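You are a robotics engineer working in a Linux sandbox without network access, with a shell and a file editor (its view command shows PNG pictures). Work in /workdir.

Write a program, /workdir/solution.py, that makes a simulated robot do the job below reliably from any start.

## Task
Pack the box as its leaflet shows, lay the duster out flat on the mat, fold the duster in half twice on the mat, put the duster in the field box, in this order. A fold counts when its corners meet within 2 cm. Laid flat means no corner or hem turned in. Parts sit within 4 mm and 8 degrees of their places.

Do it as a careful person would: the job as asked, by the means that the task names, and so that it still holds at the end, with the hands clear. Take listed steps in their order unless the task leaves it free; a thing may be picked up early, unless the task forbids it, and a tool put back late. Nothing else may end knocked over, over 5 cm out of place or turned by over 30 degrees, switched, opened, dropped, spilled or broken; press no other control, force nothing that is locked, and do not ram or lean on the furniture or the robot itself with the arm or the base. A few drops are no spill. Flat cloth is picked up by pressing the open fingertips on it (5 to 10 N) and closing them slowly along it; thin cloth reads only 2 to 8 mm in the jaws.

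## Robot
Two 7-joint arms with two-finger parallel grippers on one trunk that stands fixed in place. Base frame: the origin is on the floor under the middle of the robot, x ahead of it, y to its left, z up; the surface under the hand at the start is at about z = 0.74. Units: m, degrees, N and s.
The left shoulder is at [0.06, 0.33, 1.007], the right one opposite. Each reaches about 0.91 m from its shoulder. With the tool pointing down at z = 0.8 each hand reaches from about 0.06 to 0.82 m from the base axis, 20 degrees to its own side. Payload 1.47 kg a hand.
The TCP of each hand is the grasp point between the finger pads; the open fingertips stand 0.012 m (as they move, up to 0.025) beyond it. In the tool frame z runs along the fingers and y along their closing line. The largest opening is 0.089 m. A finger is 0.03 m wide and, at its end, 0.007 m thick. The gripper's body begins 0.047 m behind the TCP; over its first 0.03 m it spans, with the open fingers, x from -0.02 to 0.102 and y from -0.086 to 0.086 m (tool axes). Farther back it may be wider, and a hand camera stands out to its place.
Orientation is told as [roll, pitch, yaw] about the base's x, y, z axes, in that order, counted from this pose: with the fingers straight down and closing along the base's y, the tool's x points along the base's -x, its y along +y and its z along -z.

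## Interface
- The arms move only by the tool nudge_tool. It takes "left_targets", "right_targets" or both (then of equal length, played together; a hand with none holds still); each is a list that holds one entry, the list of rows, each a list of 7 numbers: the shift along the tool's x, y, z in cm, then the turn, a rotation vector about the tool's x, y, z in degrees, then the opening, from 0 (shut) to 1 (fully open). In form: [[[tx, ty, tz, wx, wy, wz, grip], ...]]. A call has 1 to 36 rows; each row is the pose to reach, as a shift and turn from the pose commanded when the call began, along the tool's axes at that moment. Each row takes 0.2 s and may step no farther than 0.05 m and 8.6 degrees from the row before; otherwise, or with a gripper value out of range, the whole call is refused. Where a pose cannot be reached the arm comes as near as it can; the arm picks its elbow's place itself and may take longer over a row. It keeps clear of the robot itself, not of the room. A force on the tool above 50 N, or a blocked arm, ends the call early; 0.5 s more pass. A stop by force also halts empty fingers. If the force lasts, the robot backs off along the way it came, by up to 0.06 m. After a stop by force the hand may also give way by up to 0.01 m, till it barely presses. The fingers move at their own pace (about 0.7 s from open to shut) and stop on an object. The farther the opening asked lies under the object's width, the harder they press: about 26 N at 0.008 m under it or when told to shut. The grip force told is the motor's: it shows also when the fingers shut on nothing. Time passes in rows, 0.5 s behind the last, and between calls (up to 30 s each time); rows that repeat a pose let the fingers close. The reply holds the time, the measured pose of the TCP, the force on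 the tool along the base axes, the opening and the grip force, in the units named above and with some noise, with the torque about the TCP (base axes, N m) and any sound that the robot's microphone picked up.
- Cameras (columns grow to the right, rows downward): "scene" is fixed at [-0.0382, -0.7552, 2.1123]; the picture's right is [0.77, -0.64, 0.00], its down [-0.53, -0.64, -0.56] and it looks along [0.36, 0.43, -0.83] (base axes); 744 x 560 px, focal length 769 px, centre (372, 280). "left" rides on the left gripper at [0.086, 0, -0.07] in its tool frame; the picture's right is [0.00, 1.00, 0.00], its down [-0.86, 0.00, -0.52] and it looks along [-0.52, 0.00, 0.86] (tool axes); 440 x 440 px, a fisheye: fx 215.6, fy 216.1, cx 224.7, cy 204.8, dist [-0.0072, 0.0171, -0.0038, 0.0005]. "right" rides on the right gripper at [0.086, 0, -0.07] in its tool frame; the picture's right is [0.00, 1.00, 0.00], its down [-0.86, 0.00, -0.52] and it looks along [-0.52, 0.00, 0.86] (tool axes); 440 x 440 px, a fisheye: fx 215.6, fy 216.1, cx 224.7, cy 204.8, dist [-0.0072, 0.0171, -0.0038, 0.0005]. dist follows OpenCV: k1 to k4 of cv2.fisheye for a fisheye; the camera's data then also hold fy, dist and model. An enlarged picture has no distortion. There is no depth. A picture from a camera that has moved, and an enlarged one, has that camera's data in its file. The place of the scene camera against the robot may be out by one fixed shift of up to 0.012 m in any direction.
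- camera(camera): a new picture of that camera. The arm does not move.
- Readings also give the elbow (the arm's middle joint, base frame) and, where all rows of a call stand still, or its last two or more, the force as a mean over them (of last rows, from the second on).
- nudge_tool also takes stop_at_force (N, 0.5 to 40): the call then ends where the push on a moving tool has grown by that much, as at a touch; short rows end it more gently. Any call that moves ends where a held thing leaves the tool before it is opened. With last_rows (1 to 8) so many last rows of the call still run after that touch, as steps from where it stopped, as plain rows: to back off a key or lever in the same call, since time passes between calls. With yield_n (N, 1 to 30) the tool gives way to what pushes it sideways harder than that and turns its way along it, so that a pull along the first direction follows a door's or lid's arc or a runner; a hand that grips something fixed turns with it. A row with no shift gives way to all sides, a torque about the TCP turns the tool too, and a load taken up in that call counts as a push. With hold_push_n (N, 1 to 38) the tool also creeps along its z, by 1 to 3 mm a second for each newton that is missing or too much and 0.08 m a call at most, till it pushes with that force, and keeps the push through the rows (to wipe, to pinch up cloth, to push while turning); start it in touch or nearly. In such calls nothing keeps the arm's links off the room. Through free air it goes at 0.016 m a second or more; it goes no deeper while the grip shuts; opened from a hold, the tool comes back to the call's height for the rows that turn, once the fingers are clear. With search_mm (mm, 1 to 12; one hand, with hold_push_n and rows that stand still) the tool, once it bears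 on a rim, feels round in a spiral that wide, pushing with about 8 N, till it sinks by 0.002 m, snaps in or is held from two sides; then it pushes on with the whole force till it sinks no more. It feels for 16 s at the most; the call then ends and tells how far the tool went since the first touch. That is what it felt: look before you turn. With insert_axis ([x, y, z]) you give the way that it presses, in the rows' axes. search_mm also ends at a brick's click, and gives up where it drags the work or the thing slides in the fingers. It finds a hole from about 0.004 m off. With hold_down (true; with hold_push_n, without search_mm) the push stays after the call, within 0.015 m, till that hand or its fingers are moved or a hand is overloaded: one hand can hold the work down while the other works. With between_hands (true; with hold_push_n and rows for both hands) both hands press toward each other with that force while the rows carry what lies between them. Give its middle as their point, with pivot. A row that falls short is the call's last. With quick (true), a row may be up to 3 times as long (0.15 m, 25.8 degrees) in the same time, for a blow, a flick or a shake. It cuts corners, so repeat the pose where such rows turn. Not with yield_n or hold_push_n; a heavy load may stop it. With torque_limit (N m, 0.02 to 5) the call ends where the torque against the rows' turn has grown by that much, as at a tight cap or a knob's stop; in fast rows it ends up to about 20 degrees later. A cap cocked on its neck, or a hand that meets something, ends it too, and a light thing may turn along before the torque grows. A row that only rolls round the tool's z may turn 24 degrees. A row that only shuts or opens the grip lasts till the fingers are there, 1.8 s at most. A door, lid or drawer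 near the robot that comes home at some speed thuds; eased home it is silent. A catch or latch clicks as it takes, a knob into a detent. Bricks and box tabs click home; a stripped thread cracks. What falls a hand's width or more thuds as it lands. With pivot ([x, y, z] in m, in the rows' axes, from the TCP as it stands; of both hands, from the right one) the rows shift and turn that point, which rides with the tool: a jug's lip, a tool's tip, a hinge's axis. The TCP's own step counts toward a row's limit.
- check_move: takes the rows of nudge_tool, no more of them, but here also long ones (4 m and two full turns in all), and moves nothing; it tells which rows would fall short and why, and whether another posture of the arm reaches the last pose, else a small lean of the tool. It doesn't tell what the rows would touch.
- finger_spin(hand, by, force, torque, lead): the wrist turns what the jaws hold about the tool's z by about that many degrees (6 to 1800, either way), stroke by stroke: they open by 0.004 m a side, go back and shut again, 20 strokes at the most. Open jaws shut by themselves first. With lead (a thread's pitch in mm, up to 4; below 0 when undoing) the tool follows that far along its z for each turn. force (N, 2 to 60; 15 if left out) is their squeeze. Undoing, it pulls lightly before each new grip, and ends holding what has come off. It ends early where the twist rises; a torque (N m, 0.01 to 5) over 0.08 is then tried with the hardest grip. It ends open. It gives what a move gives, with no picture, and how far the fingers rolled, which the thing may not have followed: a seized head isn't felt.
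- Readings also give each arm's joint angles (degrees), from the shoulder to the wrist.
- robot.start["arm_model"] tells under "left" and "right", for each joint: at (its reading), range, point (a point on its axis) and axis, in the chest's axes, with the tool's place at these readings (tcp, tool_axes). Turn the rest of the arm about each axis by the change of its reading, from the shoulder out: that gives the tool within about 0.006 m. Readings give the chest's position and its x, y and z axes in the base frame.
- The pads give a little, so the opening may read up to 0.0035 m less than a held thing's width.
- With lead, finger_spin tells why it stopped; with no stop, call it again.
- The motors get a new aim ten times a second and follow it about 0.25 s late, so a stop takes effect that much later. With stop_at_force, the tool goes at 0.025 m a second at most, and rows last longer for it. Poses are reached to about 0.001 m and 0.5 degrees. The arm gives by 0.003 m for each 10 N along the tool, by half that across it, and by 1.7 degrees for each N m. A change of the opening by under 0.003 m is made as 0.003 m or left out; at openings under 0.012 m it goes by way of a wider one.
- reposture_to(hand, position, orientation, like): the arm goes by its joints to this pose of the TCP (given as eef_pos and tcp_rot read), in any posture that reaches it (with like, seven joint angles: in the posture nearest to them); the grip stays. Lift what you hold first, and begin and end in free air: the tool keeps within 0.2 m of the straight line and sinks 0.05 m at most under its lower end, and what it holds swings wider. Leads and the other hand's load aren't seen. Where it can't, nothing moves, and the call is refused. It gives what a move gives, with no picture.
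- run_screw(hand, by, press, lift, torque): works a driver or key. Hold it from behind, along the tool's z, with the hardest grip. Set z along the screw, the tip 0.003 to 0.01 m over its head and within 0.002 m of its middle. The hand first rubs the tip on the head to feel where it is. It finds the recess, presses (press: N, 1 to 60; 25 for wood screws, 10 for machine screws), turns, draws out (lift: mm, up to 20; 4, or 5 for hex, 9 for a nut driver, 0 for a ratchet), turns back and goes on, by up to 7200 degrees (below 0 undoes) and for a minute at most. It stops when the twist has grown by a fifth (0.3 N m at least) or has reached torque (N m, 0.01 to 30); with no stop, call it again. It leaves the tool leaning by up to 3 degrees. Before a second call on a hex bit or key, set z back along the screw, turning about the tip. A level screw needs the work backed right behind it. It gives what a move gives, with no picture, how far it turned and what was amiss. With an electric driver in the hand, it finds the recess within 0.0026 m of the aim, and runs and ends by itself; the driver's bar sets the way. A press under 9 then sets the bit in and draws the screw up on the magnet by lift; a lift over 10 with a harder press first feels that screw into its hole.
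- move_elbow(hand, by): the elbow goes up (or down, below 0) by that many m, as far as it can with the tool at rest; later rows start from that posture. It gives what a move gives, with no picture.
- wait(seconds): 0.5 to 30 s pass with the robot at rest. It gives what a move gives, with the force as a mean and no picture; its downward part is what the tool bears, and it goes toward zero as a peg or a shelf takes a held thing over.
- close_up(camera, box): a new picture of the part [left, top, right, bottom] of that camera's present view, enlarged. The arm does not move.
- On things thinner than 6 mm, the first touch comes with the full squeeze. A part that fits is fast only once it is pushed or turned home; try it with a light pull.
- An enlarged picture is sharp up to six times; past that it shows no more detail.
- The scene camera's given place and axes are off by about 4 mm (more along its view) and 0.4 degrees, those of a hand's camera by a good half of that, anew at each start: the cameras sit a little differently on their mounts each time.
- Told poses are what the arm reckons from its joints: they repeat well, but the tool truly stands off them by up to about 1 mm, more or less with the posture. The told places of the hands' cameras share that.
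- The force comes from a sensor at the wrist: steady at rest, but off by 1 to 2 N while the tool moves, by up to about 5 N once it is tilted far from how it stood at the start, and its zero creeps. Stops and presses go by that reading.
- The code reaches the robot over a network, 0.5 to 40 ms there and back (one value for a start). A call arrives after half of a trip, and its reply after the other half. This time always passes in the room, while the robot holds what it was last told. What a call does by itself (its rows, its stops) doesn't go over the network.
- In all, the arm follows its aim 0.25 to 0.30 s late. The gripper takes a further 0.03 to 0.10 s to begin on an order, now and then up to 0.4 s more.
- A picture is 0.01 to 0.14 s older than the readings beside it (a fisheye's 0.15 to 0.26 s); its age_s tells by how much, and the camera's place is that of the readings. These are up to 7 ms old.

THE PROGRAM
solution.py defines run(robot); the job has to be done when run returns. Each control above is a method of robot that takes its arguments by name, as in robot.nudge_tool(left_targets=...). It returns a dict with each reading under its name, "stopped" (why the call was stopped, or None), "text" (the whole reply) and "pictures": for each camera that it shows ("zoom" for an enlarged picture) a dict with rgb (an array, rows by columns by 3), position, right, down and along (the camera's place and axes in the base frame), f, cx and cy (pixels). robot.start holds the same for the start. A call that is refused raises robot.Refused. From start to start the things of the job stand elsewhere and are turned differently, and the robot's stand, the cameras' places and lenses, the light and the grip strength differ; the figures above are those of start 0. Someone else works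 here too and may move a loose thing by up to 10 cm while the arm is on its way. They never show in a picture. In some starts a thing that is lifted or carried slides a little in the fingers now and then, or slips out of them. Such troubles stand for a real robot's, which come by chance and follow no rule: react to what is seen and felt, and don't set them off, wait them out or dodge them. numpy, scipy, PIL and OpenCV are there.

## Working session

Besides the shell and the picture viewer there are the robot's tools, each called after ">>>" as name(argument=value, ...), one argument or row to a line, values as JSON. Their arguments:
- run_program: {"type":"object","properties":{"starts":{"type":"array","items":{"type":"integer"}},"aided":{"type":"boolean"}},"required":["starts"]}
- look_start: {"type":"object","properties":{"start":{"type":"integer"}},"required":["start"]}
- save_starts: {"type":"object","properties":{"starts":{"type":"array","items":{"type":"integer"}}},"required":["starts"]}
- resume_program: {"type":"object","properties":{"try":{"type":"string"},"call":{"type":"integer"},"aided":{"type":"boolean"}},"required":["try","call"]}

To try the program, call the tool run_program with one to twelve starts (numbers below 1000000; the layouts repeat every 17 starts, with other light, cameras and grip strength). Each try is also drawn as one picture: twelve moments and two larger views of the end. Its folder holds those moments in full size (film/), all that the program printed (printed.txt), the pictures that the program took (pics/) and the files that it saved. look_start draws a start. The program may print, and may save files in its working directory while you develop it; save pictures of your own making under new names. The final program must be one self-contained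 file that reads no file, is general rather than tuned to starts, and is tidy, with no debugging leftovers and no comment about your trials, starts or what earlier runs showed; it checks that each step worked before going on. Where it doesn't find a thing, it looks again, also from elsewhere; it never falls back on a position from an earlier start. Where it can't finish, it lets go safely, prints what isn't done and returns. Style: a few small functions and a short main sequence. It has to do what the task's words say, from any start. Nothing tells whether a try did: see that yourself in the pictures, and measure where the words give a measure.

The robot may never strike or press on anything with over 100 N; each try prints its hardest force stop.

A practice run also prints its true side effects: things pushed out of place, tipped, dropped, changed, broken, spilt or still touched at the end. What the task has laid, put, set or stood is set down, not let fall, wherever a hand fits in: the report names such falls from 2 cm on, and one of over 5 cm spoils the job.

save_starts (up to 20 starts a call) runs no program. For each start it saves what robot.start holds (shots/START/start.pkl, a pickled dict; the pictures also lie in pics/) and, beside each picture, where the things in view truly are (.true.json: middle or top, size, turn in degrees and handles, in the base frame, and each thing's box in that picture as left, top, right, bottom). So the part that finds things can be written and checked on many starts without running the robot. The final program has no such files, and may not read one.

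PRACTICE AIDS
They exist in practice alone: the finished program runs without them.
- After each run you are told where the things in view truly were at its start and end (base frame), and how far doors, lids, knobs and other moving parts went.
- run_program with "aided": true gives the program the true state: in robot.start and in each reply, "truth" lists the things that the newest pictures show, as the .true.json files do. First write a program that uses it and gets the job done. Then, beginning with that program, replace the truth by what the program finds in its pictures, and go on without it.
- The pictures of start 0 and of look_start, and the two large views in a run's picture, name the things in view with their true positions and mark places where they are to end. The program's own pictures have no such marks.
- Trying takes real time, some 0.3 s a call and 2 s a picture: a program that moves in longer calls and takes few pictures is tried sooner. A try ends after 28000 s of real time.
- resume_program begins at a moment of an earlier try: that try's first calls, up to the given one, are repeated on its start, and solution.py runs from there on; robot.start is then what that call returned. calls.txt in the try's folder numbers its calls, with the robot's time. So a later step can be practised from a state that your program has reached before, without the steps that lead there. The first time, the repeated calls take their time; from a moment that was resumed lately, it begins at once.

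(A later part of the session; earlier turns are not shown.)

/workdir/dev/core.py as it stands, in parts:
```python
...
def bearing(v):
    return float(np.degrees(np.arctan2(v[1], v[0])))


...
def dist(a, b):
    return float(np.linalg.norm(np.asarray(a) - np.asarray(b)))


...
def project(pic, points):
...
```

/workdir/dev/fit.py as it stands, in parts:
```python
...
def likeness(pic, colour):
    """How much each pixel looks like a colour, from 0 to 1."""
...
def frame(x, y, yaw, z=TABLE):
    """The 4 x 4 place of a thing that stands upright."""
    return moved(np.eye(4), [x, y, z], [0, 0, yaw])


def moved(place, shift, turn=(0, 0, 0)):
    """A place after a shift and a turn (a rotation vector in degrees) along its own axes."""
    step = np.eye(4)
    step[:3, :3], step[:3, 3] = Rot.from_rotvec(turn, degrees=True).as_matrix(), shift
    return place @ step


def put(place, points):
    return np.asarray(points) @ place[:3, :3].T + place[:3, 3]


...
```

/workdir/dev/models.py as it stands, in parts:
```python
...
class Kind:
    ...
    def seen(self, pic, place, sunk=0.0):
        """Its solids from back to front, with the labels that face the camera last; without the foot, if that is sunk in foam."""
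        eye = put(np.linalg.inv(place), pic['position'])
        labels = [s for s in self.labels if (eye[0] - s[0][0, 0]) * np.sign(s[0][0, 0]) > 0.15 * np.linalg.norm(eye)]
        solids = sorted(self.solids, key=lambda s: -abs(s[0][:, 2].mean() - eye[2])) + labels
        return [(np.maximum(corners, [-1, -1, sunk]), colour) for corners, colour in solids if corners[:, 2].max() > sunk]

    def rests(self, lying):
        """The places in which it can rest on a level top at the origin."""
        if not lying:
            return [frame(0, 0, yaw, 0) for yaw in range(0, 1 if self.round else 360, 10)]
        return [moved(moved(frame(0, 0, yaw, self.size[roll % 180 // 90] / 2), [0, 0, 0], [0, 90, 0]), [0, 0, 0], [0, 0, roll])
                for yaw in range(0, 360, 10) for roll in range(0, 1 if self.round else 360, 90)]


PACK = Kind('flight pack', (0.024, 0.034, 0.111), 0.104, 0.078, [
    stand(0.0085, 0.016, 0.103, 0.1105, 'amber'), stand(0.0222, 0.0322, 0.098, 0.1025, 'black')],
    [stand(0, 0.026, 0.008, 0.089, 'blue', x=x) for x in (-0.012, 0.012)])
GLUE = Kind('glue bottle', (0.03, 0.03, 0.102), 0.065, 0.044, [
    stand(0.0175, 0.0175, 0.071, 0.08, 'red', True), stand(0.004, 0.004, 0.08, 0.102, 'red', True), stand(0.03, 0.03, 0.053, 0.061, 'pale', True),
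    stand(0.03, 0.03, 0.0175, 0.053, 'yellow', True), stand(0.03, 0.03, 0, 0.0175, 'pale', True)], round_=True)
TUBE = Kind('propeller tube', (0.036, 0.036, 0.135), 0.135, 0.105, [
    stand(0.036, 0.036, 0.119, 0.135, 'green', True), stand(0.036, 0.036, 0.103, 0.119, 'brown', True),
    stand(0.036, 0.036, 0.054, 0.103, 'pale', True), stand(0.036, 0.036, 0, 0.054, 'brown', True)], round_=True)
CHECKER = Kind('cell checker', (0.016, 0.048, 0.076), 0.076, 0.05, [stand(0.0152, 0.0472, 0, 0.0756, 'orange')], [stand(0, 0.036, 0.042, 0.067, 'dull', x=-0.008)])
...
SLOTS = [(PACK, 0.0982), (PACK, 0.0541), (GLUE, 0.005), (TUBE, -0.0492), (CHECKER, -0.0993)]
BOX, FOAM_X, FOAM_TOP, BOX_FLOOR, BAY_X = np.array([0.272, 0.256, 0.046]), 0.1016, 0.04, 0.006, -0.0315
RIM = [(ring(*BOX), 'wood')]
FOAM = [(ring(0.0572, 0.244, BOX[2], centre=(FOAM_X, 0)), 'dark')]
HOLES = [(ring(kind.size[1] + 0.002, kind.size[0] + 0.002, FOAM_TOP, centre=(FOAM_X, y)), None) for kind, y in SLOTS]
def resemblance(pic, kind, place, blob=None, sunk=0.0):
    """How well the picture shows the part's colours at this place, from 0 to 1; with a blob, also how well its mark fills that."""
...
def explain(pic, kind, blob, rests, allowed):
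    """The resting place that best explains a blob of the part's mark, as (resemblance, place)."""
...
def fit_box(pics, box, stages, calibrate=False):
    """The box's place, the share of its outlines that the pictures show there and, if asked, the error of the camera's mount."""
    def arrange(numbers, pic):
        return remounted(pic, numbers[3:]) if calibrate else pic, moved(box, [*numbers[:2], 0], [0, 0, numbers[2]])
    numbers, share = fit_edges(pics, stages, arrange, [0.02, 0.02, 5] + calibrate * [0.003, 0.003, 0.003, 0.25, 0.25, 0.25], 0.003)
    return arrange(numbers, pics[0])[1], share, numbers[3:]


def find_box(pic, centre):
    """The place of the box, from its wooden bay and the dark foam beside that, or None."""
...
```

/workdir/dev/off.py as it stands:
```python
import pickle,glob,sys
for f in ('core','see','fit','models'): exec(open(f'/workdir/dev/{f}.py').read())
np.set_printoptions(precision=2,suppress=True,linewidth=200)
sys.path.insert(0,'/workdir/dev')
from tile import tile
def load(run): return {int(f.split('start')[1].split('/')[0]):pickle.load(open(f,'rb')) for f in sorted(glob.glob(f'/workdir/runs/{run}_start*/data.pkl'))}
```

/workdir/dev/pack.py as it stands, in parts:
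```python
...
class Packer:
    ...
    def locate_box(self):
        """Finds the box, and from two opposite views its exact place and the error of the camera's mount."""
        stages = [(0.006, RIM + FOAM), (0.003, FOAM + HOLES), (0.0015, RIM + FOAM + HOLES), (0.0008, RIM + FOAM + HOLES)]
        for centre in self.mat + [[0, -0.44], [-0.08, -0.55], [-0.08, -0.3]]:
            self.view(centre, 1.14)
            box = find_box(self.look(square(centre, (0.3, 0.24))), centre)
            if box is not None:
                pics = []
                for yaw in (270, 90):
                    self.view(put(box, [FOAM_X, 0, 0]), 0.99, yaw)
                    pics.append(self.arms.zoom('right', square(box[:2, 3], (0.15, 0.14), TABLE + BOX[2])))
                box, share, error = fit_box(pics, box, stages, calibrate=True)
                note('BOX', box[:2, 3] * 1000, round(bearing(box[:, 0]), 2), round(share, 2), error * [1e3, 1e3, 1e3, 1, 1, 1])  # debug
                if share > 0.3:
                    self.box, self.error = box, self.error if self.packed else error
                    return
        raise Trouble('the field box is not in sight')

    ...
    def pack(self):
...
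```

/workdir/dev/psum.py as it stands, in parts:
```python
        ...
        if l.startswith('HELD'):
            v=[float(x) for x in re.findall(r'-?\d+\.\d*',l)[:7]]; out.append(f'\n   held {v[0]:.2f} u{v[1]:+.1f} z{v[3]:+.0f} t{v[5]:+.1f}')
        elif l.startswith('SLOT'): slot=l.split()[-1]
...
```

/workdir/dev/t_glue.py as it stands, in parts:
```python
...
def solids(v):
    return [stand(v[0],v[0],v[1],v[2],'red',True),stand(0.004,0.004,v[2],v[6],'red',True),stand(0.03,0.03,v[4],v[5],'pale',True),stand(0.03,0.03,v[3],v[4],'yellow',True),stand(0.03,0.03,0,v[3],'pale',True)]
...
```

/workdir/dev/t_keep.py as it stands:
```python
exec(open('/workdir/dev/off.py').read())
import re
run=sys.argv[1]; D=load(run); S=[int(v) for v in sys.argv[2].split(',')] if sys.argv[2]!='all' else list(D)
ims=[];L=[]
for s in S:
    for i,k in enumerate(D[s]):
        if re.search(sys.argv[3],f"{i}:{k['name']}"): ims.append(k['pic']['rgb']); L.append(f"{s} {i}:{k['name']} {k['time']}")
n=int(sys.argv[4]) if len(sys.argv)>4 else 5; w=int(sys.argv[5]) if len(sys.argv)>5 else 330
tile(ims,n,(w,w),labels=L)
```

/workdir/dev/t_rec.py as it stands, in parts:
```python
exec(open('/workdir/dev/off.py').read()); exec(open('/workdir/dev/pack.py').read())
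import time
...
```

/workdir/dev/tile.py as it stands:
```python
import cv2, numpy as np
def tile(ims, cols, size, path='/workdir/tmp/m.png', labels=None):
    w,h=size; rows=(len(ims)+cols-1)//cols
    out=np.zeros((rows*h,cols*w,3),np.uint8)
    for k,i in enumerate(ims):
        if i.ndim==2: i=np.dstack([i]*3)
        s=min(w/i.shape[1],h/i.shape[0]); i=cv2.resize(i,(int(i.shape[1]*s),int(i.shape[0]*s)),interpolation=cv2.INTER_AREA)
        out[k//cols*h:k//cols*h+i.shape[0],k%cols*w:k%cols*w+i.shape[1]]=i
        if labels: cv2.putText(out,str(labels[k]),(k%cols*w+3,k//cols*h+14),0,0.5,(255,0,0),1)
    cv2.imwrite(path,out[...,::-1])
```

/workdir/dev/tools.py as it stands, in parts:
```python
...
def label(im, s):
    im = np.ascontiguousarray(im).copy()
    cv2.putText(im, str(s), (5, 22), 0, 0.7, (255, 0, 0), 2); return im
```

```bash
cd /workdir && sed -n 183,222p dev/cloth.py; python3 dev/t_keep.py 058 22,32 'survey|hover' 6 300 ; grep -E "SURVEY|HOVER|GRIP|TROUBLE" runs/058_start22/log.txt | cut -c1-330 | sed -n 1,60p
```

```text
        for h in set(HANDS) - set(full):
            arms.move({h: [arms.but(h, [*arms.pos(h)[:2], max(arms.pos(h)[2], 0.95)], grip=0.5), self.parked(h)]})
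        if full:
            arms.move({h: [arms.but(h, [0.45, self.y + 0.11 * SIDE[h], LOW + 0.02], lean=(0, 0))] for h in full})
            self.release(full)

    def pair(self, legs, width, yaws):
        """Ways for both hands, `width` apart, through legs of (middle, height, bearing of their line)."""
        return {h: [reaching(h, [*(middle + SIDE[h] * width / 2 * unit(line)), LOW + height], yaws[h]) for middle, height, line in legs]
                for h in HANDS}

    def hoist(self, middle, height, line, yaws):
        """Lifts the cloth as it lies between the hands, and carries it to hang at this place; returns their distance."""
        left, right = (self.arms.now(h) for h in HANDS)
        width, was = dist(left[:2], right[:2]) + 0.003, line + wrap(bearing(left - right) - line)
        first = np.clip((left + right)[:2] / 2, [0.33, self.y - 0.1], [0.58, self.y + 0.1])
        ways = {h: [] for h in HANDS}
        for t in np.linspace(0, 1, 2 + int(abs(line - was) / 12)):
            turned = {h: q[3] + (yaws[h] - q[3]) * t for h, q in zip(HANDS, (left, right))}
            for h, way in self.pair([(first + (middle - first) * t, height, was + (line - was) * t)], width, turned).items():
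                ways[h] += way
        self.carry(ways, HANDS, step=0.035)
        return width

    def stretch(self, middle, height, span, yaws):
        """Hangs the cloth from both hands and pulls it taut from about this span; returns the true span."""
        place = [(middle, height, 90)]
        self.carry(self.pair(place, span - 0.03, yaws), HANDS, step=0.04)
        self.carry(self.pair(place, span + 0.07, yaws), HANDS, step=0.003, stop_at_force=2.0)
        note('stretched', round(span, 3), round(dist(self.arms.pos('left'), self.arms.pos('right')), 3))  # debug
        return dist(self.arms.pos('left')[:2], self.arms.pos('right')[:2]) - 0.006

    def lay(self, start, end, hang, width, yaws, line=90):
        """Lowers the hanging cloth while drawing it out on the mat."""
        way = unit(bearing(end - start))
        self.carry(self.pair([(start, hang + 0.005, line), (start + 0.06 * way, hang - 0.025, line),
                              (end - 0.035 * way, 0.02, line), (end, 0.005, line)], width, yaws), HANDS, step=0.025)

    def runway(self, hang):
        """The near and the far end of the hands' way when they lay out cloth that hangs this long."""
SURVEY propeller tube [(0.88, [652.0, -372.0], -2, 'up')]
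SURVEY glue bottle [(0.87, [556.0, -403.0], 0, 'up')]
SURVEY cell checker [(0.88, [588.0, -534.0], 133, 'up')]
SURVEY flight pack [(0.83, [652.0, -300.0], 48, 'up'), (0.82, [580.0, -297.0], 93, 'up')]
GRIP flight pack True [ 0.58  -0.297  0.851 92.946  0.     0.     0.519] gap 0.0126
HOVER 0.92 [ 580.6 -297.8] 93.0 True ('true-est', [0.4, -0.2, -0.5], 'yaw', -0.0, 'tilt', 0)
GRIP flight pack True [ 0.581 -0.298  0.851 93.048  0.     0.     0.519] gap 0.0121
SURVEY propeller tube [(0.88, [652.0, -372.0], 3, 'up')]
SURVEY glue bottle [(0.88, [556.0, -402.0], -1, 'up')]
SURVEY cell checker [(0.85, [589.0, -534.0], 134, 'up')]
SURVEY flight pack [(0.8, [652.0, -300.0], 48, 'up')]
GRIP flight pack True [ 0.652 -0.3    0.841 47.736  0.     0.     0.519] gap 0.0141
HOVER 0.91 [ 652.1 -300. ] 47.1 True ('true-est', [-0.1, -1.0, -0.5], 'yaw', -0.1, 'tilt', 0)
GRIP flight pack True [ 0.652 -0.3    0.841 47.069  0.     0.     0.519] gap 0.0141
TROUBLE the hand was stopped on its way [('flight pack', [0.477, -0.323, 0.801], 0), ('flight pack', [0.578, -0.241, 0.752], 90), ('glue bottle', [0.556, -0.403, 0.791], 0), ('propeller tube', [0.652, -0.373, 0.807], 0), ('cell checker', [0.589, -0.534, 0.778], 0)]
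SURVEY propeller tube [(0.87, [652.0, -372.0], -3, 'up')]
SURVEY glue bottle [(0.88, [556.0, -402.0], 0, 'up')]
SURVEY cell checker [(0.89, [589.0, -534.0], 133, 'up')]
SURVEY flight pack [(0.44, [534.0, -282.0], -2, 'up'), (0.27, [556.0, -207.0], -62, 'lying')]
GRIP flight pack True [  0.534  -0.282   0.841 177.61    0.      0.      0.519] gap 0.0214
TROUBLE the part is not where it was [('flight pack', [0.477, -0.323, 0.801], 0), ('flight pack', [0.578, -0.241, 0.752], 90), ('glue bottle', [0.556, -0.403, 0.791], 0), ('propeller tube', [0.652, -0.373, 0.807], 0), ('cell checker', [0.589, -0.534, 0.778], 0)]
SURVEY propeller tube [(0.87, [652.0, -372.0], 5, 'up')]
SURVEY glue bottle [(0.88, [556.0, -403.0], 0, 'up')]
SURVEY cell checker [(0.86, [588.0, -534.0], 133, 'up')]
SURVEY flight pack [(0.46, [534.0, -282.0], -3, 'up')]
GRIP flight pack True [  0.534  -0.282   0.841 176.858   0.      0.      0.519] gap 0.0207
TROUBLE the part is not where it was [('flight pack', [0.477, -0.323, 0.801], 0), ('flight pack', [0.578, -0.241, 0.752], 90), ('glue bottle', [0.556, -0.403, 0.791], 0), ('propeller tube', [0.652, -0.373, 0.807], 0), ('cell checker', [0.589, -0.534, 0.778], 0)]
SURVEY propeller tube [(0.87, [652.0, -372.0], -3, 'up')]
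SURVEY glue bottle [(0.86, [556.0, -402.0], 2, 'up')]
SURVEY cell checker [(0.85, [589.0, -534.0], 133, 'up')]
SURVEY flight pack [(0.45, [534.0, -282.0], -4, 'up'), (0.25, [554.0, -208.0], -63, 'lying')]
GRIP flight pack True [  0.534  -0.282   0.841 175.791   0.      0.      0.519] gap 0.0193
TROUBLE the part is not where it was [('flight pack', [0.477, -0.323, 0.801], 0), ('flight pack', [0.578, -0.241, 0.752], 90), ('glue bottle', [0.556, -0.403, 0.791], 0), ('propeller tube', [0.652, -0.373, 0.807], 0), ('cell checker', [0.589, -0.534, 0.778], 0)]
SURVEY propeller tube [(0.87, [653.0, -373.0], -4, 'up')]
SURVEY glue bottle [(0.88, [557.0, -403.0], 0, 'up')]
SURVEY cell checker [(0.9, [588.0, -534.0], 133, 'up')]
SURVEY flight pack [(0.45, [536.0, -282.0], -4, 'up'), (0.26, [557.0, -208.0], -63, 'lying')]
GRIP flight pack True [  0.536  -0.282   0.841 175.858   0.      0.      0.519] gap 0.022
TROUBLE the part is not where it was [('flight pack', [0.477, -0.323, 0.801], 0), ('flight pack', [0.578, -0.241, 0.752], 90), ('glue bottle', [0.556, -0.403, 0.791], 0), ('propeller tube', [0.652, -0.373, 0.807], 0), ('cell checker', [0.589, -0.534, 0.778], 0)]
SURVEY propeller tube [(0.88, [652.0, -372.0], -2, 'up')]
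SURVEY glue bottle [(0.87, [556.0, -402.0], 1, 'up')]
SURVEY cell checker [(0.89, [589.0, -534.0], 133, 'up')]
SURVEY flight pack [(0.47, [534.0, -285.0], 0, 'up'), (0.3, [557.0, -204.0], -61, 'lying')]
GRIP flight pack True [  0.534  -0.285   0.841 180.421   0.      0.      0.519] gap 0.0242
TROUBLE the part is not where it was [('flight pack', [0.477, -0.323, 0.801], 0), ('flight pack', [0.578, -0.241, 0.752], 90), ('glue bottle', [0.556, -0.403, 0.791], 0), ('propeller tube', [0.652, -0.373, 0.807], 0), ('cell checker', [0.589, -0.534, 0.778], 0)]
SURVEY propeller tube [(0.87, [652.0, -372.0], 9, 'up')]
SURVEY glue bottle [(0.87, [556.0, -402.0], 0, 'up')]
SURVEY cell checker [(0.89, [589.0, -534.0], 134, 'up')]
SURVEY flight pack [(0.49, [535.0, -286.0], 4, 'up'), (0.26, [553.0, -206.0], -62, 'lying')]
GRIP flight pack True [  0.535  -0.286   0.841 184.049   0.      0.      0.519] gap 0.0259
TROUBLE the part is not where it was [('flight pack', [0.477, -0.323, 0.801], 0), ('flight pack', [0.578, -0.241, 0.752], 90), ('glue bottle', [0.556, -0.403, 0.791], 0), ('propeller tube', [0.652, -0.373, 0.807], 0), ('cell checker', [0.589, -0.534, 0.778], 0)]
SURVEY propeller tube [(0.87, [652.0, -372.0], -4, 'up')]
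SURVEY glue bottle [(0.88, [556.0, -402.0], 1, 'up')]
SURVEY cell checker [(0.89, [588.0, -534.0], 133, 'up')]
SURVEY flight pack [(0.49, [534.0, -287.0], 2, 'up')]
GRIP flight pack True [  0.534  -0.287   0.841 181.722   0.      0.      0.519] gap 0.0241
TROUBLE the part is not where it was [('flight pack', [0.477, -0.323, 0.801], 0), ('flight pack', [0.578, -0.241, 0.752], 90), ('glue bottle', [0.556, -0.403, 0.791], 0), ('propeller tube', [0.652, -0.373, 0.807], 0), ('cell checker', [0.589, -0.534, 0.778], 0)]
SURVEY propeller tube [(0.87, [652.0, -372.0], -3, 'up')]
SURVEY glue bottle [(0.87, [556.0, -402.0], 0, 'up')]
SURVEY cell checker [(0.9, [589.0, -534.0], 133, 'up')]
```

View /workdir/tmp/m.png

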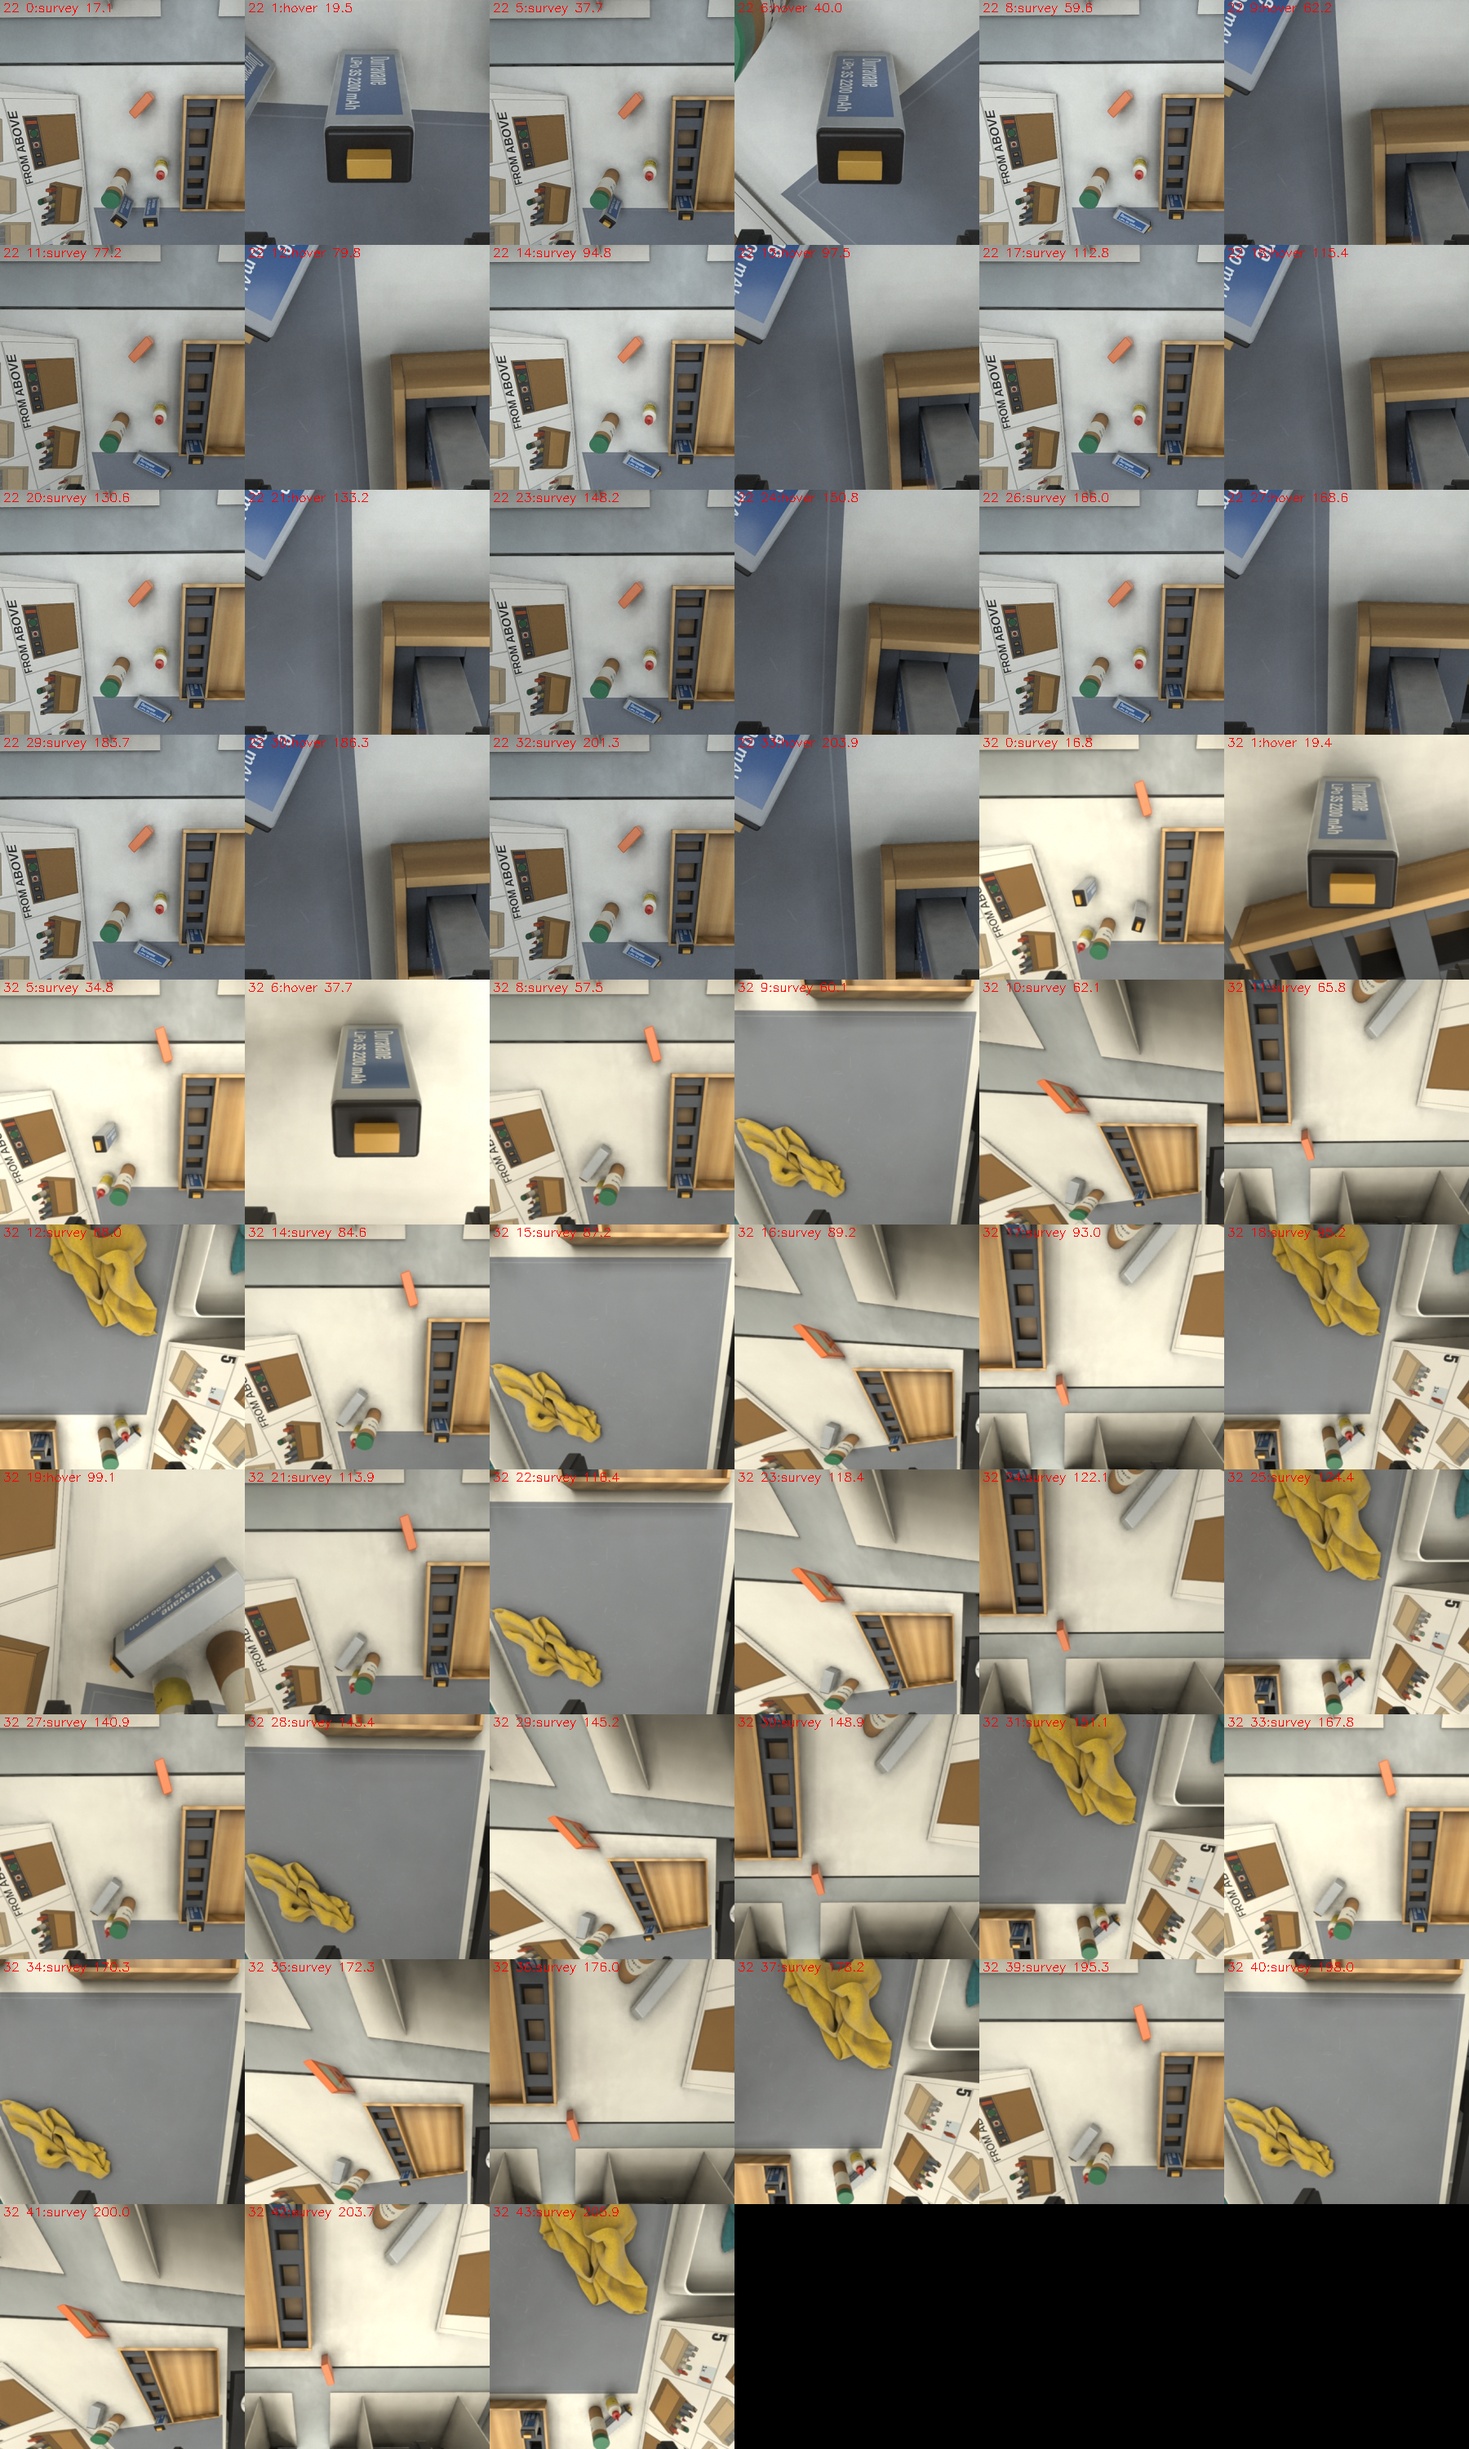

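```bash
cd /workdir && for f in runs/057_start*/log.txt runs/058_start*/log.txt; do grep -B3 -A1 "left the tool" $f | grep -E "rows|CARRY|TROUBLE" | sed -E 's/ l \[.*\| r/ r/' | cut -c1-170 | sed "s|^|$(echo $f | cut -d/ -f2) |"; done
```

```text
057_start6   [125s sim 74.6] 3 rows r [0.65, -0.4602, 0.8707] [0.0, 0.1, 94.6] F [-0.2, 0.0, -0.1] w 0.0356 e [0.25, -0.37, 1.23] q7 72
057_start6 CARRY 0.931
057_start6   [128s sim 76.3] 12 rows r [0.537, -0.4663, 0.9305] [-0.6, 0.0, 91.7] F [-0.2, -0.2, 0.1] w 0.0324 e [0.14, -0.35, 1.29] q7 72
058_start22   [73s sim 43.5] 3 rows r [0.6512, -0.3005, 0.8415] [0.1, 0.3, 47.3] F [0.6, -0.2, 0.1] w 0.034 e [0.26, -0.38, 1.22] q7 148
058_start22 CARRY 0.982
058_start22   [75s sim 45.1] 15 rows r [0.651, -0.2996, 0.9809] [-0.3, 0.3, 46.9] F [0.2, 0.2, 0.2] w 0.0264 e [0.23, -0.37, 1.25] q7 146
058_start24   [236s sim 145.3] 3 rows r [0.664, -0.408, 0.812] [0.0, 0.1, -98.7] F [-0.2, -0.3, -0.3] w 0.048 e [0.27, -0.42, 1.2] q7 -76
058_start24 CARRY 0.933
058_start24   [241s sim 149.9] 27 rows r [0.542, -0.4791, 0.9324] [-0.1, 0.2, 149.3] F [0.0, 0.0, -0.3] w 0.0403 e [0.15, -0.36, 1.29] q7 15
058_start28   [41s sim 23.6] 3 rows r [0.6304, -0.5001, 0.8409] [0.1, -0.1, 65.2] F [0.3, 0.4, -0.2] w 0.034 e [0.24, -0.42, 1.23] q7 106
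058_start28 CARRY 1.007
058_start28   [44s sim 25.8] 17 rows r [0.617, -0.4827, 1.008] [-0.1, 0.4, 67.2] F [0.1, -0.2, 0.1] w 0.026 e [0.2, -0.39, 1.26] q7 102
058_start28   [228s sim 143.9] 3 rows r [0.3644, -0.1127, 0.8124] [-0.3, -0.1, -0.4] F [0.3, -0.6, 0.3] w 0.0481 e [0.1, -0.3, 1.3] q7 -144
058_start28 CARRY 0.983
058_start28   [236s sim 148.8] 28 rows r [0.4147, -0.2943, 0.9815] [-0.1, 0.4, -120.4] F [0.3, -0.7, -0.2] w 0.04 e [-0.0, -0.33, 1.3] q7 -56
058_start32   [62s sim 41.3] 3 rows r [0.6694, -0.432, 0.8411] [-0.2, -0.2, -178.5] F [0.3, 0.1, 0.2] w 0.0341 e [0.27, -0.41, 1.21] q7 -2
058_start32 CARRY 0.917
058_start32   [64s sim 42.5] 19 rows r [0.6612, -0.4287, 0.9197] [-0.1, 0.1, 177.6] F [0.0, 0.1, 0.9] w 0.0265 e [0.24, -0.4, 1.23] q7 -0
```

```bash
cd /workdir && cat > dev/t_slot.py <<'EOF'
exec(open('/workdir/dev/off.py').read()); exec(open('/workdir/dev/pack.py').read())
import re
D=load('058')
R={}
for S,d in D.items():
    L=[l for l in open(f'/workdir/runs/058_start{S}/log.txt') if l.startswith('BOX')][0]
    v=[float(x) for x in re.findall(r'-?\d+\.\d*',L)]
    box=frame(v[0]/1000,v[1]/1000,v[2]); err=np.array(v[4:10])/[1e3,1e3,1e3,1,1,1]
    for i,k in enumerate(d):
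        if k['name']=='slot':
            j=sum(x['name']=='placed' for x in d[:i])
            t=[t for t in k['things'] if t['name']=='field box'][0]
            if abs(t['centre'][0]-0.375)>0.0005 or t['yaw']%90 or j>4: continue
            j=int(np.argmin([abs(put(box,[FOAM_X,y,0])[1]-k['pos'][1]) for _,y in SLOTS]))
            for name,sol in dict(all=RIM+FOAM+HOLES,nohole=RIM+FOAM,foam=FOAM,rim=RIM,holes=HOLES).items():
                b,sh,_=fit_box([k['pic']],box,[(r,sol) for r in (0.003,0.0015,0.001)])
                p=[FOAM_X,SLOTS[j][1],0]
                R.setdefault((name,j),[]).append([*((put(b,p)-put(box,p))[:2]*1000),sh])
    print(S,v[:3],[t for t in d[0]['things'] if t['name']=='field box'][0]['centre'])
for key in sorted(R): a=np.array(R[key]); print(key,len(a),a.mean(0),a.std(0))
EOF
python3 dev/t_slot.py; python3 - <<'EOF'
import pickle
d=pickle.load(open('/workdir/runs/058_start22/data.pkl','rb'))
print([t for t in d[8]['things'] if t['name']=='flight pack'])
EOF
```

```text
[{'name': 'flight pack', 'centre': [0.477, -0.323, 0.801], 'size': [0.024, 0.034, 0.111], 'yaw': -90.0, 'tilt': 0, 'foot_top_z': [0.746, 0.857]}, {'name': 'flight pack', 'centre': [0.578, -0.241, 0.752], 'size': [0.024, 0.034, 0.111], 'yaw': 100.0, 'tilt': 90, 'foot_top_z': [0.74, 0.764]}]Traceback (most recent call last):
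  File "/workdir/dev/t_slot.py", line 13, in <module>
    if abs(t['centre'][0]-0.375)>0.0005 or t['yaw']%90 or j>4: continue
           ~^^^^^^^^^^
KeyError: 'centre'
```

```bash
cd /workdir && sed -i "s/if t\['name'\]=='field box'\]/if t['name']=='field box' and 'centre' in t]/g" dev/t_slot.py && python3 dev/t_slot.py
```

```text
17 [374.895, -421.377, 0.07] [0.375, -0.421, 0.763]
19 [375.031, -320.993, 0.06] [0.375, -0.321, 0.763]
20 [375.482, -424.478, -0.23] [0.375, -0.421, 0.763]
22 [374.273, -420.778, 0.11] [0.375, -0.421, 0.763]
23 [374.547, -419.884, -0.26] [0.375, -0.421, 0.763]
24 [375.22, -415.871, 0.11] [0.375, -0.421, 0.763]
25 [374.723, -321.253, 0.01] [0.375, -0.321, 0.763]
26 [374.067, -421.225, 0.16] [0.375, -0.421, 0.763]
27 [375.365, -370.818, -0.24] [0.375, -0.371, 0.763]
28 [374.297, -420.605, -0.27] [0.375, -0.421, 0.763]
31 [374.641, -371.68, 0.07] [0.375, -0.371, 0.763]
32 [374.264, -420.206, 0.15] [0.375, -0.421, 0.763]
('all', 0) 13 [ 0.21 -0.68  0.84] [0.49 0.6  0.02]
('all', 1) 7 [ 0.09 -0.4   0.72] [0.41 0.42 0.02]
('all', 2) 8 [ 0.14 -0.54  0.73] [0.4  0.64 0.03]
('all', 3) 8 [ 0.18 -0.48  0.76] [0.3  0.57 0.02]
('all', 4) 6 [ 0.61 -0.23  0.56] [0.43 0.73 0.02]
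('foam', 0) 13 [ 0.17 -0.44  0.85] [0.48 0.62 0.01]
('foam', 1) 7 [0.07 0.17 0.73] [0.39 1.9  0.01]
('foam', 2) 8 [ 0.12 -0.02  0.8 ] [0.39 0.14 0.04]
('foam', 3) 8 [ 0.17 -0.51  0.82] [0.29 0.55 0.02]
('foam', 4) 6 [ 0.55 -0.48  0.54] [0.46 0.73 0.02]
('holes', 0) 13 [ 0.23 -0.67  0.83] [0.5  0.52 0.1 ]
('holes', 1) 7 [-0.1  -0.47  0.72] [0.45 0.35 0.03]
('holes', 2) 8 [ 0.04 -0.55  0.64] [0.39 0.65 0.05]
('holes', 3) 8 [ 0.11 -0.32  0.64] [0.37 0.57 0.05]
('holes', 4) 6 [ 0.34 -0.1   0.61] [0.31 0.71 0.06]
('nohole', 0) 13 [ 0.2  -0.62  0.82] [0.49 0.68 0.01]
('nohole', 1) 7 [0.08 0.07 0.71] [0.41 0.86 0.03]
('nohole', 2) 8 [ 0.15 -0.17  0.79] [0.4  0.18 0.04]
('nohole', 3) 8 [ 0.18 -0.57  0.81] [0.3  0.55 0.02]
('nohole', 4) 6 [ 0.61 -0.43  0.51] [0.43 0.73 0.01]
('rim', 0) 13 [ 0.16 -0.74  0.77] [0.52 0.73 0.01]
('rim', 1) 7 [ 0.03 -0.4   0.66] [0.42 0.66 0.02]
('rim', 2) 8 [ 0.11 -0.48  0.75] [0.46 0.27 0.04]
('rim', 3) 8 [ 0.16 -0.94  0.81] [0.33 0.58 0.06]
('rim', 4) 6 [ 0.65 -0.12  0.48] [0.42 0.7  0.03]
```

```bash
cd /workdir && for s in 17 19 20 22 23 24 25 26 27 28 31 32; do echo -n "$s "; grep -E "^BOX" runs/058_start$s/log.txt | head -1; done; grep -E "^BOX|^SLOT" runs/058_start24/log.txt runs/058_start20/log.txt | cut -d/ -f2- ; ls runs/058_start24/pics | head -12; cat runs/058_start24/pics/$(ls runs/058_start24/pics | grep json | sed -n 5p) | head -30
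```

```text
17 BOX [ 374.895 -421.377] 0.07 0.78 [-0.824  1.047  0.718  0.021 -0.099 -0.045]
19 BOX [ 375.031 -320.993] 0.06 0.71 [-0.93  -3.622  0.937 -0.181 -0.009  0.009]
20 BOX [ 375.482 -424.478] -0.23 0.56 [-0.408 -1.381  1.66  -0.052  0.273  0.166]
22 BOX [ 374.273 -420.778] 0.11 0.83 [-0.242  0.02  -2.085  0.153 -0.197 -0.117]
23 BOX [ 374.547 -419.884] -0.26 0.71 [ 1.211 -0.253 -2.325 -0.421 -0.007 -0.027]
24 BOX [ 375.22  -415.871] 0.11 0.6 [-1.164 -0.848  5.893  0.064  0.123  0.098]
25 BOX [ 374.723 -321.253] 0.01 0.79 [-0.695  0.652 -0.552  0.08  -0.284 -0.157]
26 BOX [ 374.067 -421.225] 0.16 0.75 [-0.296 -1.688 -4.098  0.088  0.186  0.117]
27 BOX [ 375.365 -370.818] -0.24 0.79 [-0.227  0.594 -3.378 -0.009  0.33   0.207]
28 BOX [ 374.297 -420.605] -0.27 0.83 [ 0.255  1.878 -6.368 -0.006  0.057  0.029]
31 BOX [ 374.641 -371.68 ] 0.07 0.71 [-0.163  1.348 -0.473  0.117  0.131  0.073]
32 BOX [ 374.264 -420.206] 0.15 0.71 [-0.939  2.057 -0.371  0.079 -0.08  -0.026]
058_start24/log.txt:BOX [ 375.22  -415.871] 0.11 0.6 [-1.164 -0.848  5.893  0.064  0.123  0.098]
058_start24/log.txt:SLOT [ 0.487 -0.872] 0.03 0.82
058_start24/log.txt:BOX [ 374.448 -418.127] 0.09 0.7 [-0.75  -1.28   4.863  0.267  0.064  0.053]
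058_start24/log.txt:SLOT [0.466 0.049] 0.04 0.84
058_start24/log.txt:SLOT [0.213 0.25 ] 0.11 0.82
058_start24/log.txt:SLOT [0.025 0.301] 0.03 0.74
058_start24/log.txt:SLOT [-0.209  0.216] 0.15 0.77
058_start24/log.txt:BOX [ 374.557 -419.871] 0.1 0.59 [-0.85  -3.448  3.654  0.214  0.137  0.099]
058_start24/log.txt:SLOT [0.354 2.012] 0.21 0.5
058_start20/log.txt:BOX [ 375.482 -424.478] -0.23 0.56 [-0.408 -1.381  1.66  -0.052  0.273  0.166]
058_start20/log.txt:SLOT [-0.168 -0.304] -0.38 0.85
058_start20/log.txt:SLOT [-0.081  0.172] -0.23 0.7
058_start20/log.txt:SLOT [ 1.073 -0.092] -0.18 0.74
058_start20/log.txt:SLOT [-0.115  0.227] -0.16 0.76
058_start20/log.txt:SLOT [ 0.338 -0.028] -0.28 0.54
000_left.json
000_left.png
000_right.json
000_right.png
000_scene.json
000_scene.png
003_zoom.json
003_zoom.png
007_zoom.json
007_zoom.png
011_zoom.json
011_zoom.png
{"position": [0.4807, -0.5514, 1.2096], "right": [-1.0, -0.0014, 0.0016], "down": [-0.0003, 0.8535, 0.5211], "along": [-0.0021, 0.5211, -0.8535], "f": 237.4, "cx": 220.2, "cy": 340.0, "age_s": 0.242}
```

```bash
cd /workdir && cat >> dev/off.py <<'EOF'
import json
def pics_of(run,S):
    out=[]
    for f in sorted(glob.glob(f'/workdir/runs/{run}_start{S}/pics/*_zoom.json')):
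        p={k:(np.array(v) if isinstance(v,list) else v) for k,v in json.load(open(f)).items()}; p['rgb']=cv2.imread(f[:-4]+'png')[...,::-1].copy(); out.append(p)
    return out
EOF
cat > dev/t_cal.py <<'EOF'
exec(open('/workdir/dev/off.py').read()); exec(open('/workdir/dev/pack.py').read())
D=load('058')
for S,d in D.items():
    P=pics_of('058',S); far,a,b=P[1:4]
    t=np.array([t for t in d[0]['things'] if t['name']=='field box'][0]['centre'][:2])
    box=find_box(far,t+[0.1,0])
    singles=[fit_box([p],box,[(r,RIM+FOAM) for r in (0.015,0.008,0.004,0.002)]) for p in (a,b)]
    mean=singles[0][0].copy(); mean[:2,3]=(singles[0][0][:2,3]+singles[1][0][:2,3])/2
    st0=[(0.006, RIM + FOAM), (0.003, FOAM + HOLES), (0.0015, RIM + FOAM + HOLES), (0.0008, RIM + FOAM + HOLES)]
    st1=[(0.015, RIM + FOAM),(0.008, RIM + FOAM), (0.004, RIM + FOAM + HOLES), (0.002, RIM + FOAM + HOLES), (0.001, RIM + FOAM + HOLES)]
    print(S,'far',(box[:2,3]-t)*1000,'singles',[((s[0][:2,3]-t)*1000,round(float(s[1]),2)) for s in singles])
    for st,b0 in ((st0,mean),(st1,box)):
        r=fit_box([a,b],b0,st,True); print('     ',(r[0][:2,3]-t)*1000,round(bearing(r[0][:,0]),2),round(r[1],2),r[2]*[1e3,1e3,1e3,1,1,1])
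EOF
python3 dev/t_cal.py
```

```text
Traceback (most recent call last):
  File "/workdir/dev/t_cal.py", line 5, in <module>
    t=np.array([t for t in d[0]['things'] if t['name']=='field box'][0]['centre'][:2])
               ~~~~~~~~~~~~~~~~~~~~~~~~~~~~~~~~~~~~~~~~~~~~~~~~~~~~~~~~^^^^^^^^^^
KeyError: 'centre'
```

```bash
cd /workdir && sed -i "s/if t\['name'\]=='field box'\]/if t['name']=='field box' and 'centre' in t]/g" dev/t_cal.py && python3 dev/t_cal.py
```

```text
17 far [-1.72 -2.03] singles [(array([1.28, 0.88]), 0.9), (array([-1.5 , -1.59]), 0.84)]
      [-0.11 -0.39] 0.07 0.77 [-0.8   1.1   0.71  0.03 -0.1  -0.05]
      [-0.21 -0.53] 0.1 0.81 [ 0.57 -0.75  1.57 -0.26 -0.35 -0.22]
19 far [-0.86  3.01] singles [(array([ 1.04, -2.12]), 0.72), (array([-0.95,  2.56]), 0.78)]
      [0.03 0.02] 0.06 0.71 [-0.94 -3.61  0.95 -0.18 -0.01  0.01]
      [0.04 0.04] 0.04 0.75 [-1.05 -3.6   0.99 -0.18  0.01  0.02]
20 far [ 1.4  -4.68] singles [(array([-0.48,  6.89]), 0.75), (array([ 1.67, -3.3 ]), 0.66)]
      [0.58 1.78] -0.21 0.66 [ 1.21  4.22  3.49  0.08 -0.02 -0.03]
      [0.31 1.62] -0.21 0.65 [ 1.11  1.54  5.21 -0.28 -0.   -0.03]
22 far [-2.93  1.83] singles [(array([ 0.55, -1.29]), 0.83), (array([-2.07,  1.16]), 0.92)]
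      [-0.72  0.21] 0.12 0.83 [-0.23  0.02 -2.08  0.15 -0.2  -0.12]
      [-0.72  0.22] 0.11 0.86 [-0.25  0.01 -2.09  0.15 -0.19 -0.12]
23 far [ 1.27 -0.33] singles [(array([-1.45,  1.75]), 0.64), (array([ 0.7 , -0.91]), 0.61)]
      [-0.46  1.12] -0.26 0.71 [ 1.18 -0.31 -2.3  -0.43 -0.   -0.02]
      [-0.47  1.11] -0.26 0.77 [ 1.03 -0.41 -2.11 -0.45  0.02 -0.  ]
24 far [-0.26  5.36] singles [(array([ 1.36, -3.74]), 0.72), (array([0.16, 3.58]), 0.71)]
      [ 0.24 -0.34] 0.05 0.74 [-1.51 -4.94  3.4   0.14  0.18  0.14]
      [ 0.23 -0.34] 0.06 0.79 [-1.55 -4.85  3.43  0.16  0.19  0.15]
25 far [-2.04  0.7 ] singles [(array([ 1.96, -0.11]), 0.8), (array([-2.61, -0.31]), 0.77)]
      [-0.28 -0.26] 0.01 0.79 [-0.64  0.59 -0.52  0.07 -0.29 -0.16]
      [-0.33 -0.33] 0.04 0.83 [-0.04  0.14 -0.14  0.01 -0.4  -0.24]
26 far [-0.67  3.73] singles [(array([-1.59, -2.05]), 0.75), (array([-0.19,  2.3 ]), 0.95)]
      [-0.93 -0.22] 0.15 0.75 [-0.32 -1.69 -4.1   0.09  0.19  0.12]
      [-0.97 -0.7 ] 0.32 0.75 [ 1.47 -2.33 -2.55 -0.05 -0.13 -0.1 ]
27 far [1.57 0.15] singles [(array([-1.13, -0.9 ]), 0.66), (array([ 2.06, -0.16]), 0.75)]
      [0.36 0.18] -0.24 0.79 [-0.22  0.6  -3.38 -0.01  0.33  0.21]
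      [ 0.31 -0.  ] -0.15 0.76 [ 1.83 -1.66 -2.75 -0.38 -0.03 -0.05]
28 far [-0.4   1.75] singles [(array([-1.76, -0.86]), 0.65), (array([-0.73,  0.51]), 0.51)]
      [-0.7   0.39] -0.27 0.83 [ 0.25  1.88 -6.37 -0.    0.06  0.03]
      [-0.7   0.38] -0.27 0.86 [ 0.26  1.89 -6.36 -0.    0.06  0.03]
31 far [ 0.01 -1.34] singles [(array([-0.97, -0.09]), 0.81), (array([ 0.15, -1.72]), 0.78)]
      [-0.36 -0.67] 0.06 0.71 [-0.22  1.3  -0.45  0.11  0.14  0.08]
      [-0.45 -0.54] -0.05 0.77 [-2.18 -0.01  0.5  -0.06  0.48  0.33]
32 far [-2.39  0.53] singles [(array([0.62, 2.18]), 0.8), (array([-2.08, -0.72]), 0.9)]
      [-0.73  0.79] 0.15 0.71 [-0.95  2.04 -0.37  0.08 -0.08 -0.03]
      [-0.87  0.68] 0.22 0.76 [ 0.97  1.17  0.83  0.   -0.41 -0.26]
```

```bash
cd /workdir && cat > dev/t_sc.py <<'EOF'
exec(open('/workdir/dev/off.py').read()); exec(open('/workdir/dev/pack.py').read())
D=load('058'); true={};false=[]
for S,d in D.items():
    b=[t for t in d[0]['things'] if t['name']=='field box' and 'centre' in t][0]
    p=Packer(None,np.zeros(2)); p.box=frame(*b['centre'][:2],0); n=0
    for i,k in enumerate(d):
        if k['name']=='survey' and n<9:
            n+=1
            for kind in (TUBE,GLUE,CHECKER,PACK):
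                labels,_=ndimage.label(ndimage.binary_opening(likeness(k['pic'],kind.solids[0][1])>0.5))
                to_foam = np.linalg.inv(moved(p.box, [FOAM_X, 0, 0]))
                for l in 1+np.flatnonzero(np.bincount(labels.ravel())[1:]>25):
                    s,pl=explain(k['pic'],kind,labels==l,kind.rests(False),lambda pl:(abs(put(to_foam,pl[:3,3])[:2])>[0.035,0.128]).any() and pl[0,3]<0.76)
                    if s<0.25: continue
                    T=[t for t in k['things'] if t['name']==kind.name and 'centre' in t and dist(t['centre'][:2],pl[:2,3])<0.012 and t['tilt']<5]
                    if T: true.setdefault(kind.name,[]).append(round(s,2))
                    else: false.append((round(s,2),kind.name[:5],S,i,np.round(pl[:2,3],2).tolist()))
for k,v in true.items(): print(k,len(v),sorted(v)[:14])
print(sorted(false)[::-1][:25])
EOF
time python3 dev/t_sc.py
```

```text
propeller tube 63 [0.81, 0.81, 0.81, 0.82, 0.83, 0.83, 0.83, 0.83, 0.85, 0.85, 0.85, 0.85, 0.85, 0.85]
glue bottle 53 [0.47, 0.5, 0.63, 0.64, 0.66, 0.7, 0.79, 0.8, 0.8, 0.8, 0.81, 0.81, 0.81, 0.81]
cell checker 74 [0.53, 0.54, 0.55, 0.56, 0.57, 0.8, 0.8, 0.81, 0.82, 0.83, 0.83, 0.83, 0.83, 0.84]
flight pack 42 [0.43, 0.46, 0.47, 0.51, 0.51, 0.53, 0.54, 0.55, 0.55, 0.55, 0.55, 0.55, 0.56, 0.61]
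[(0.57, 'cell ', 28, 30, [0.41, -0.26]), (0.49, 'fligh', 22, 26, [0.53, -0.29]), (0.49, 'fligh', 22, 23, [0.53, -0.29]), (0.47, 'fligh', 22, 20, [0.53, -0.29]), (0.46, 'fligh', 22, 11, [0.53, -0.28]), (0.45, 'fligh', 25, 2, [0.52, -0.27]), (0.45, 'fligh', 22, 17, [0.54, -0.28]), (0.45, 'fligh', 22, 14, [0.53, -0.28]), (0.44, 'fligh', 22, 8, [0.53, -0.28]), (0.41, 'fligh', 24, 6, [0.45, -0.29]), (0.33, 'fligh', 32, 12, [0.7, -0.26]), (0.33, 'fligh', 26, 10, [0.74, -0.31]), (0.33, 'fligh', 26, 10, [0.48, -0.55]), (0.33, 'fligh', 26, 5, [0.74, -0.31]), (0.32, 'fligh', 28, 0, [0.62, -0.48]), (0.32, 'cell ', 26, 10, [0.55, -0.36]), (0.32, 'cell ', 26, 5, [0.55, -0.36]), (0.32, 'cell ', 26, 0, [0.55, -0.36]), (0.31, 'fligh', 32, 12, [0.63, -0.27]), (0.31, 'fligh', 27, 0, [0.57, -0.34]), (0.3, 'fligh', 28, 3, [0.62, -0.48]), (0.3, 'cell ', 26, 15, [0.55, -0.37]), (0.29, 'fligh', 26, 5, [0.48, -0.55]), (0.26, 'fligh', 17, 0, [0.61, -0.44])]
real	0m20.029s
user	0m18.224s
sys	0m2.135s
```

```bash
cd /workdir && cat > dev/t_sc2.py <<'EOF'
exec(open('/workdir/dev/off.py').read()); exec(open('/workdir/dev/pack.py').read())
D=load('058'); ims=[];L=[]
for S,d in D.items():
    k=d[0]; pic=k['pic']; kind=PACK
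    labels,_=ndimage.label(ndimage.binary_opening(likeness(pic,'amber')>0.5))
    for l in 1+np.flatnonzero(np.bincount(labels.ravel())[1:]>25):
        s,pl=explain(pic,kind,labels==l,kind.rests(False),lambda pl:True)
        if s<0.25: continue
        T=[t for t in k['things'] if t['name']==kind.name and 'centre' in t and dist(t['centre'][:2],pl[:2,3])<0.012]
        if T and s<0.72:
            c=project(pic,put(pl,[0,0,0.07])).astype(int); big=cv2.resize(pic['rgb'],None,fx=3,fy=3,interpolation=cv2.INTER_CUBIC)
            lk=cv2.resize(np.uint8(255*np.dstack([likeness(pic,'amber'),likeness(pic,'black'),likeness(pic,'blue')])),None,fx=3,fy=3,interpolation=0)
            for co,_ in kind.seen(pic,pl):
                cv2.polylines(lk,[cv2.convexHull(np.int32(3*project(pic,put(pl,co))))],True,(255,255,255),1)
            w=np.s_[max(0,3*c[1]-130):3*c[1]+130,max(0,3*c[0]-130):3*c[0]+130]
            ims+=[big[w],lk[w]]; L+=[f'{S} {s:.2f} {resemblance(pic,kind,pl):.2f}','']
tile(ims,6,(250,250),labels=L)
EOF
python3 dev/t_sc2.py
```

```text
(no output)
```

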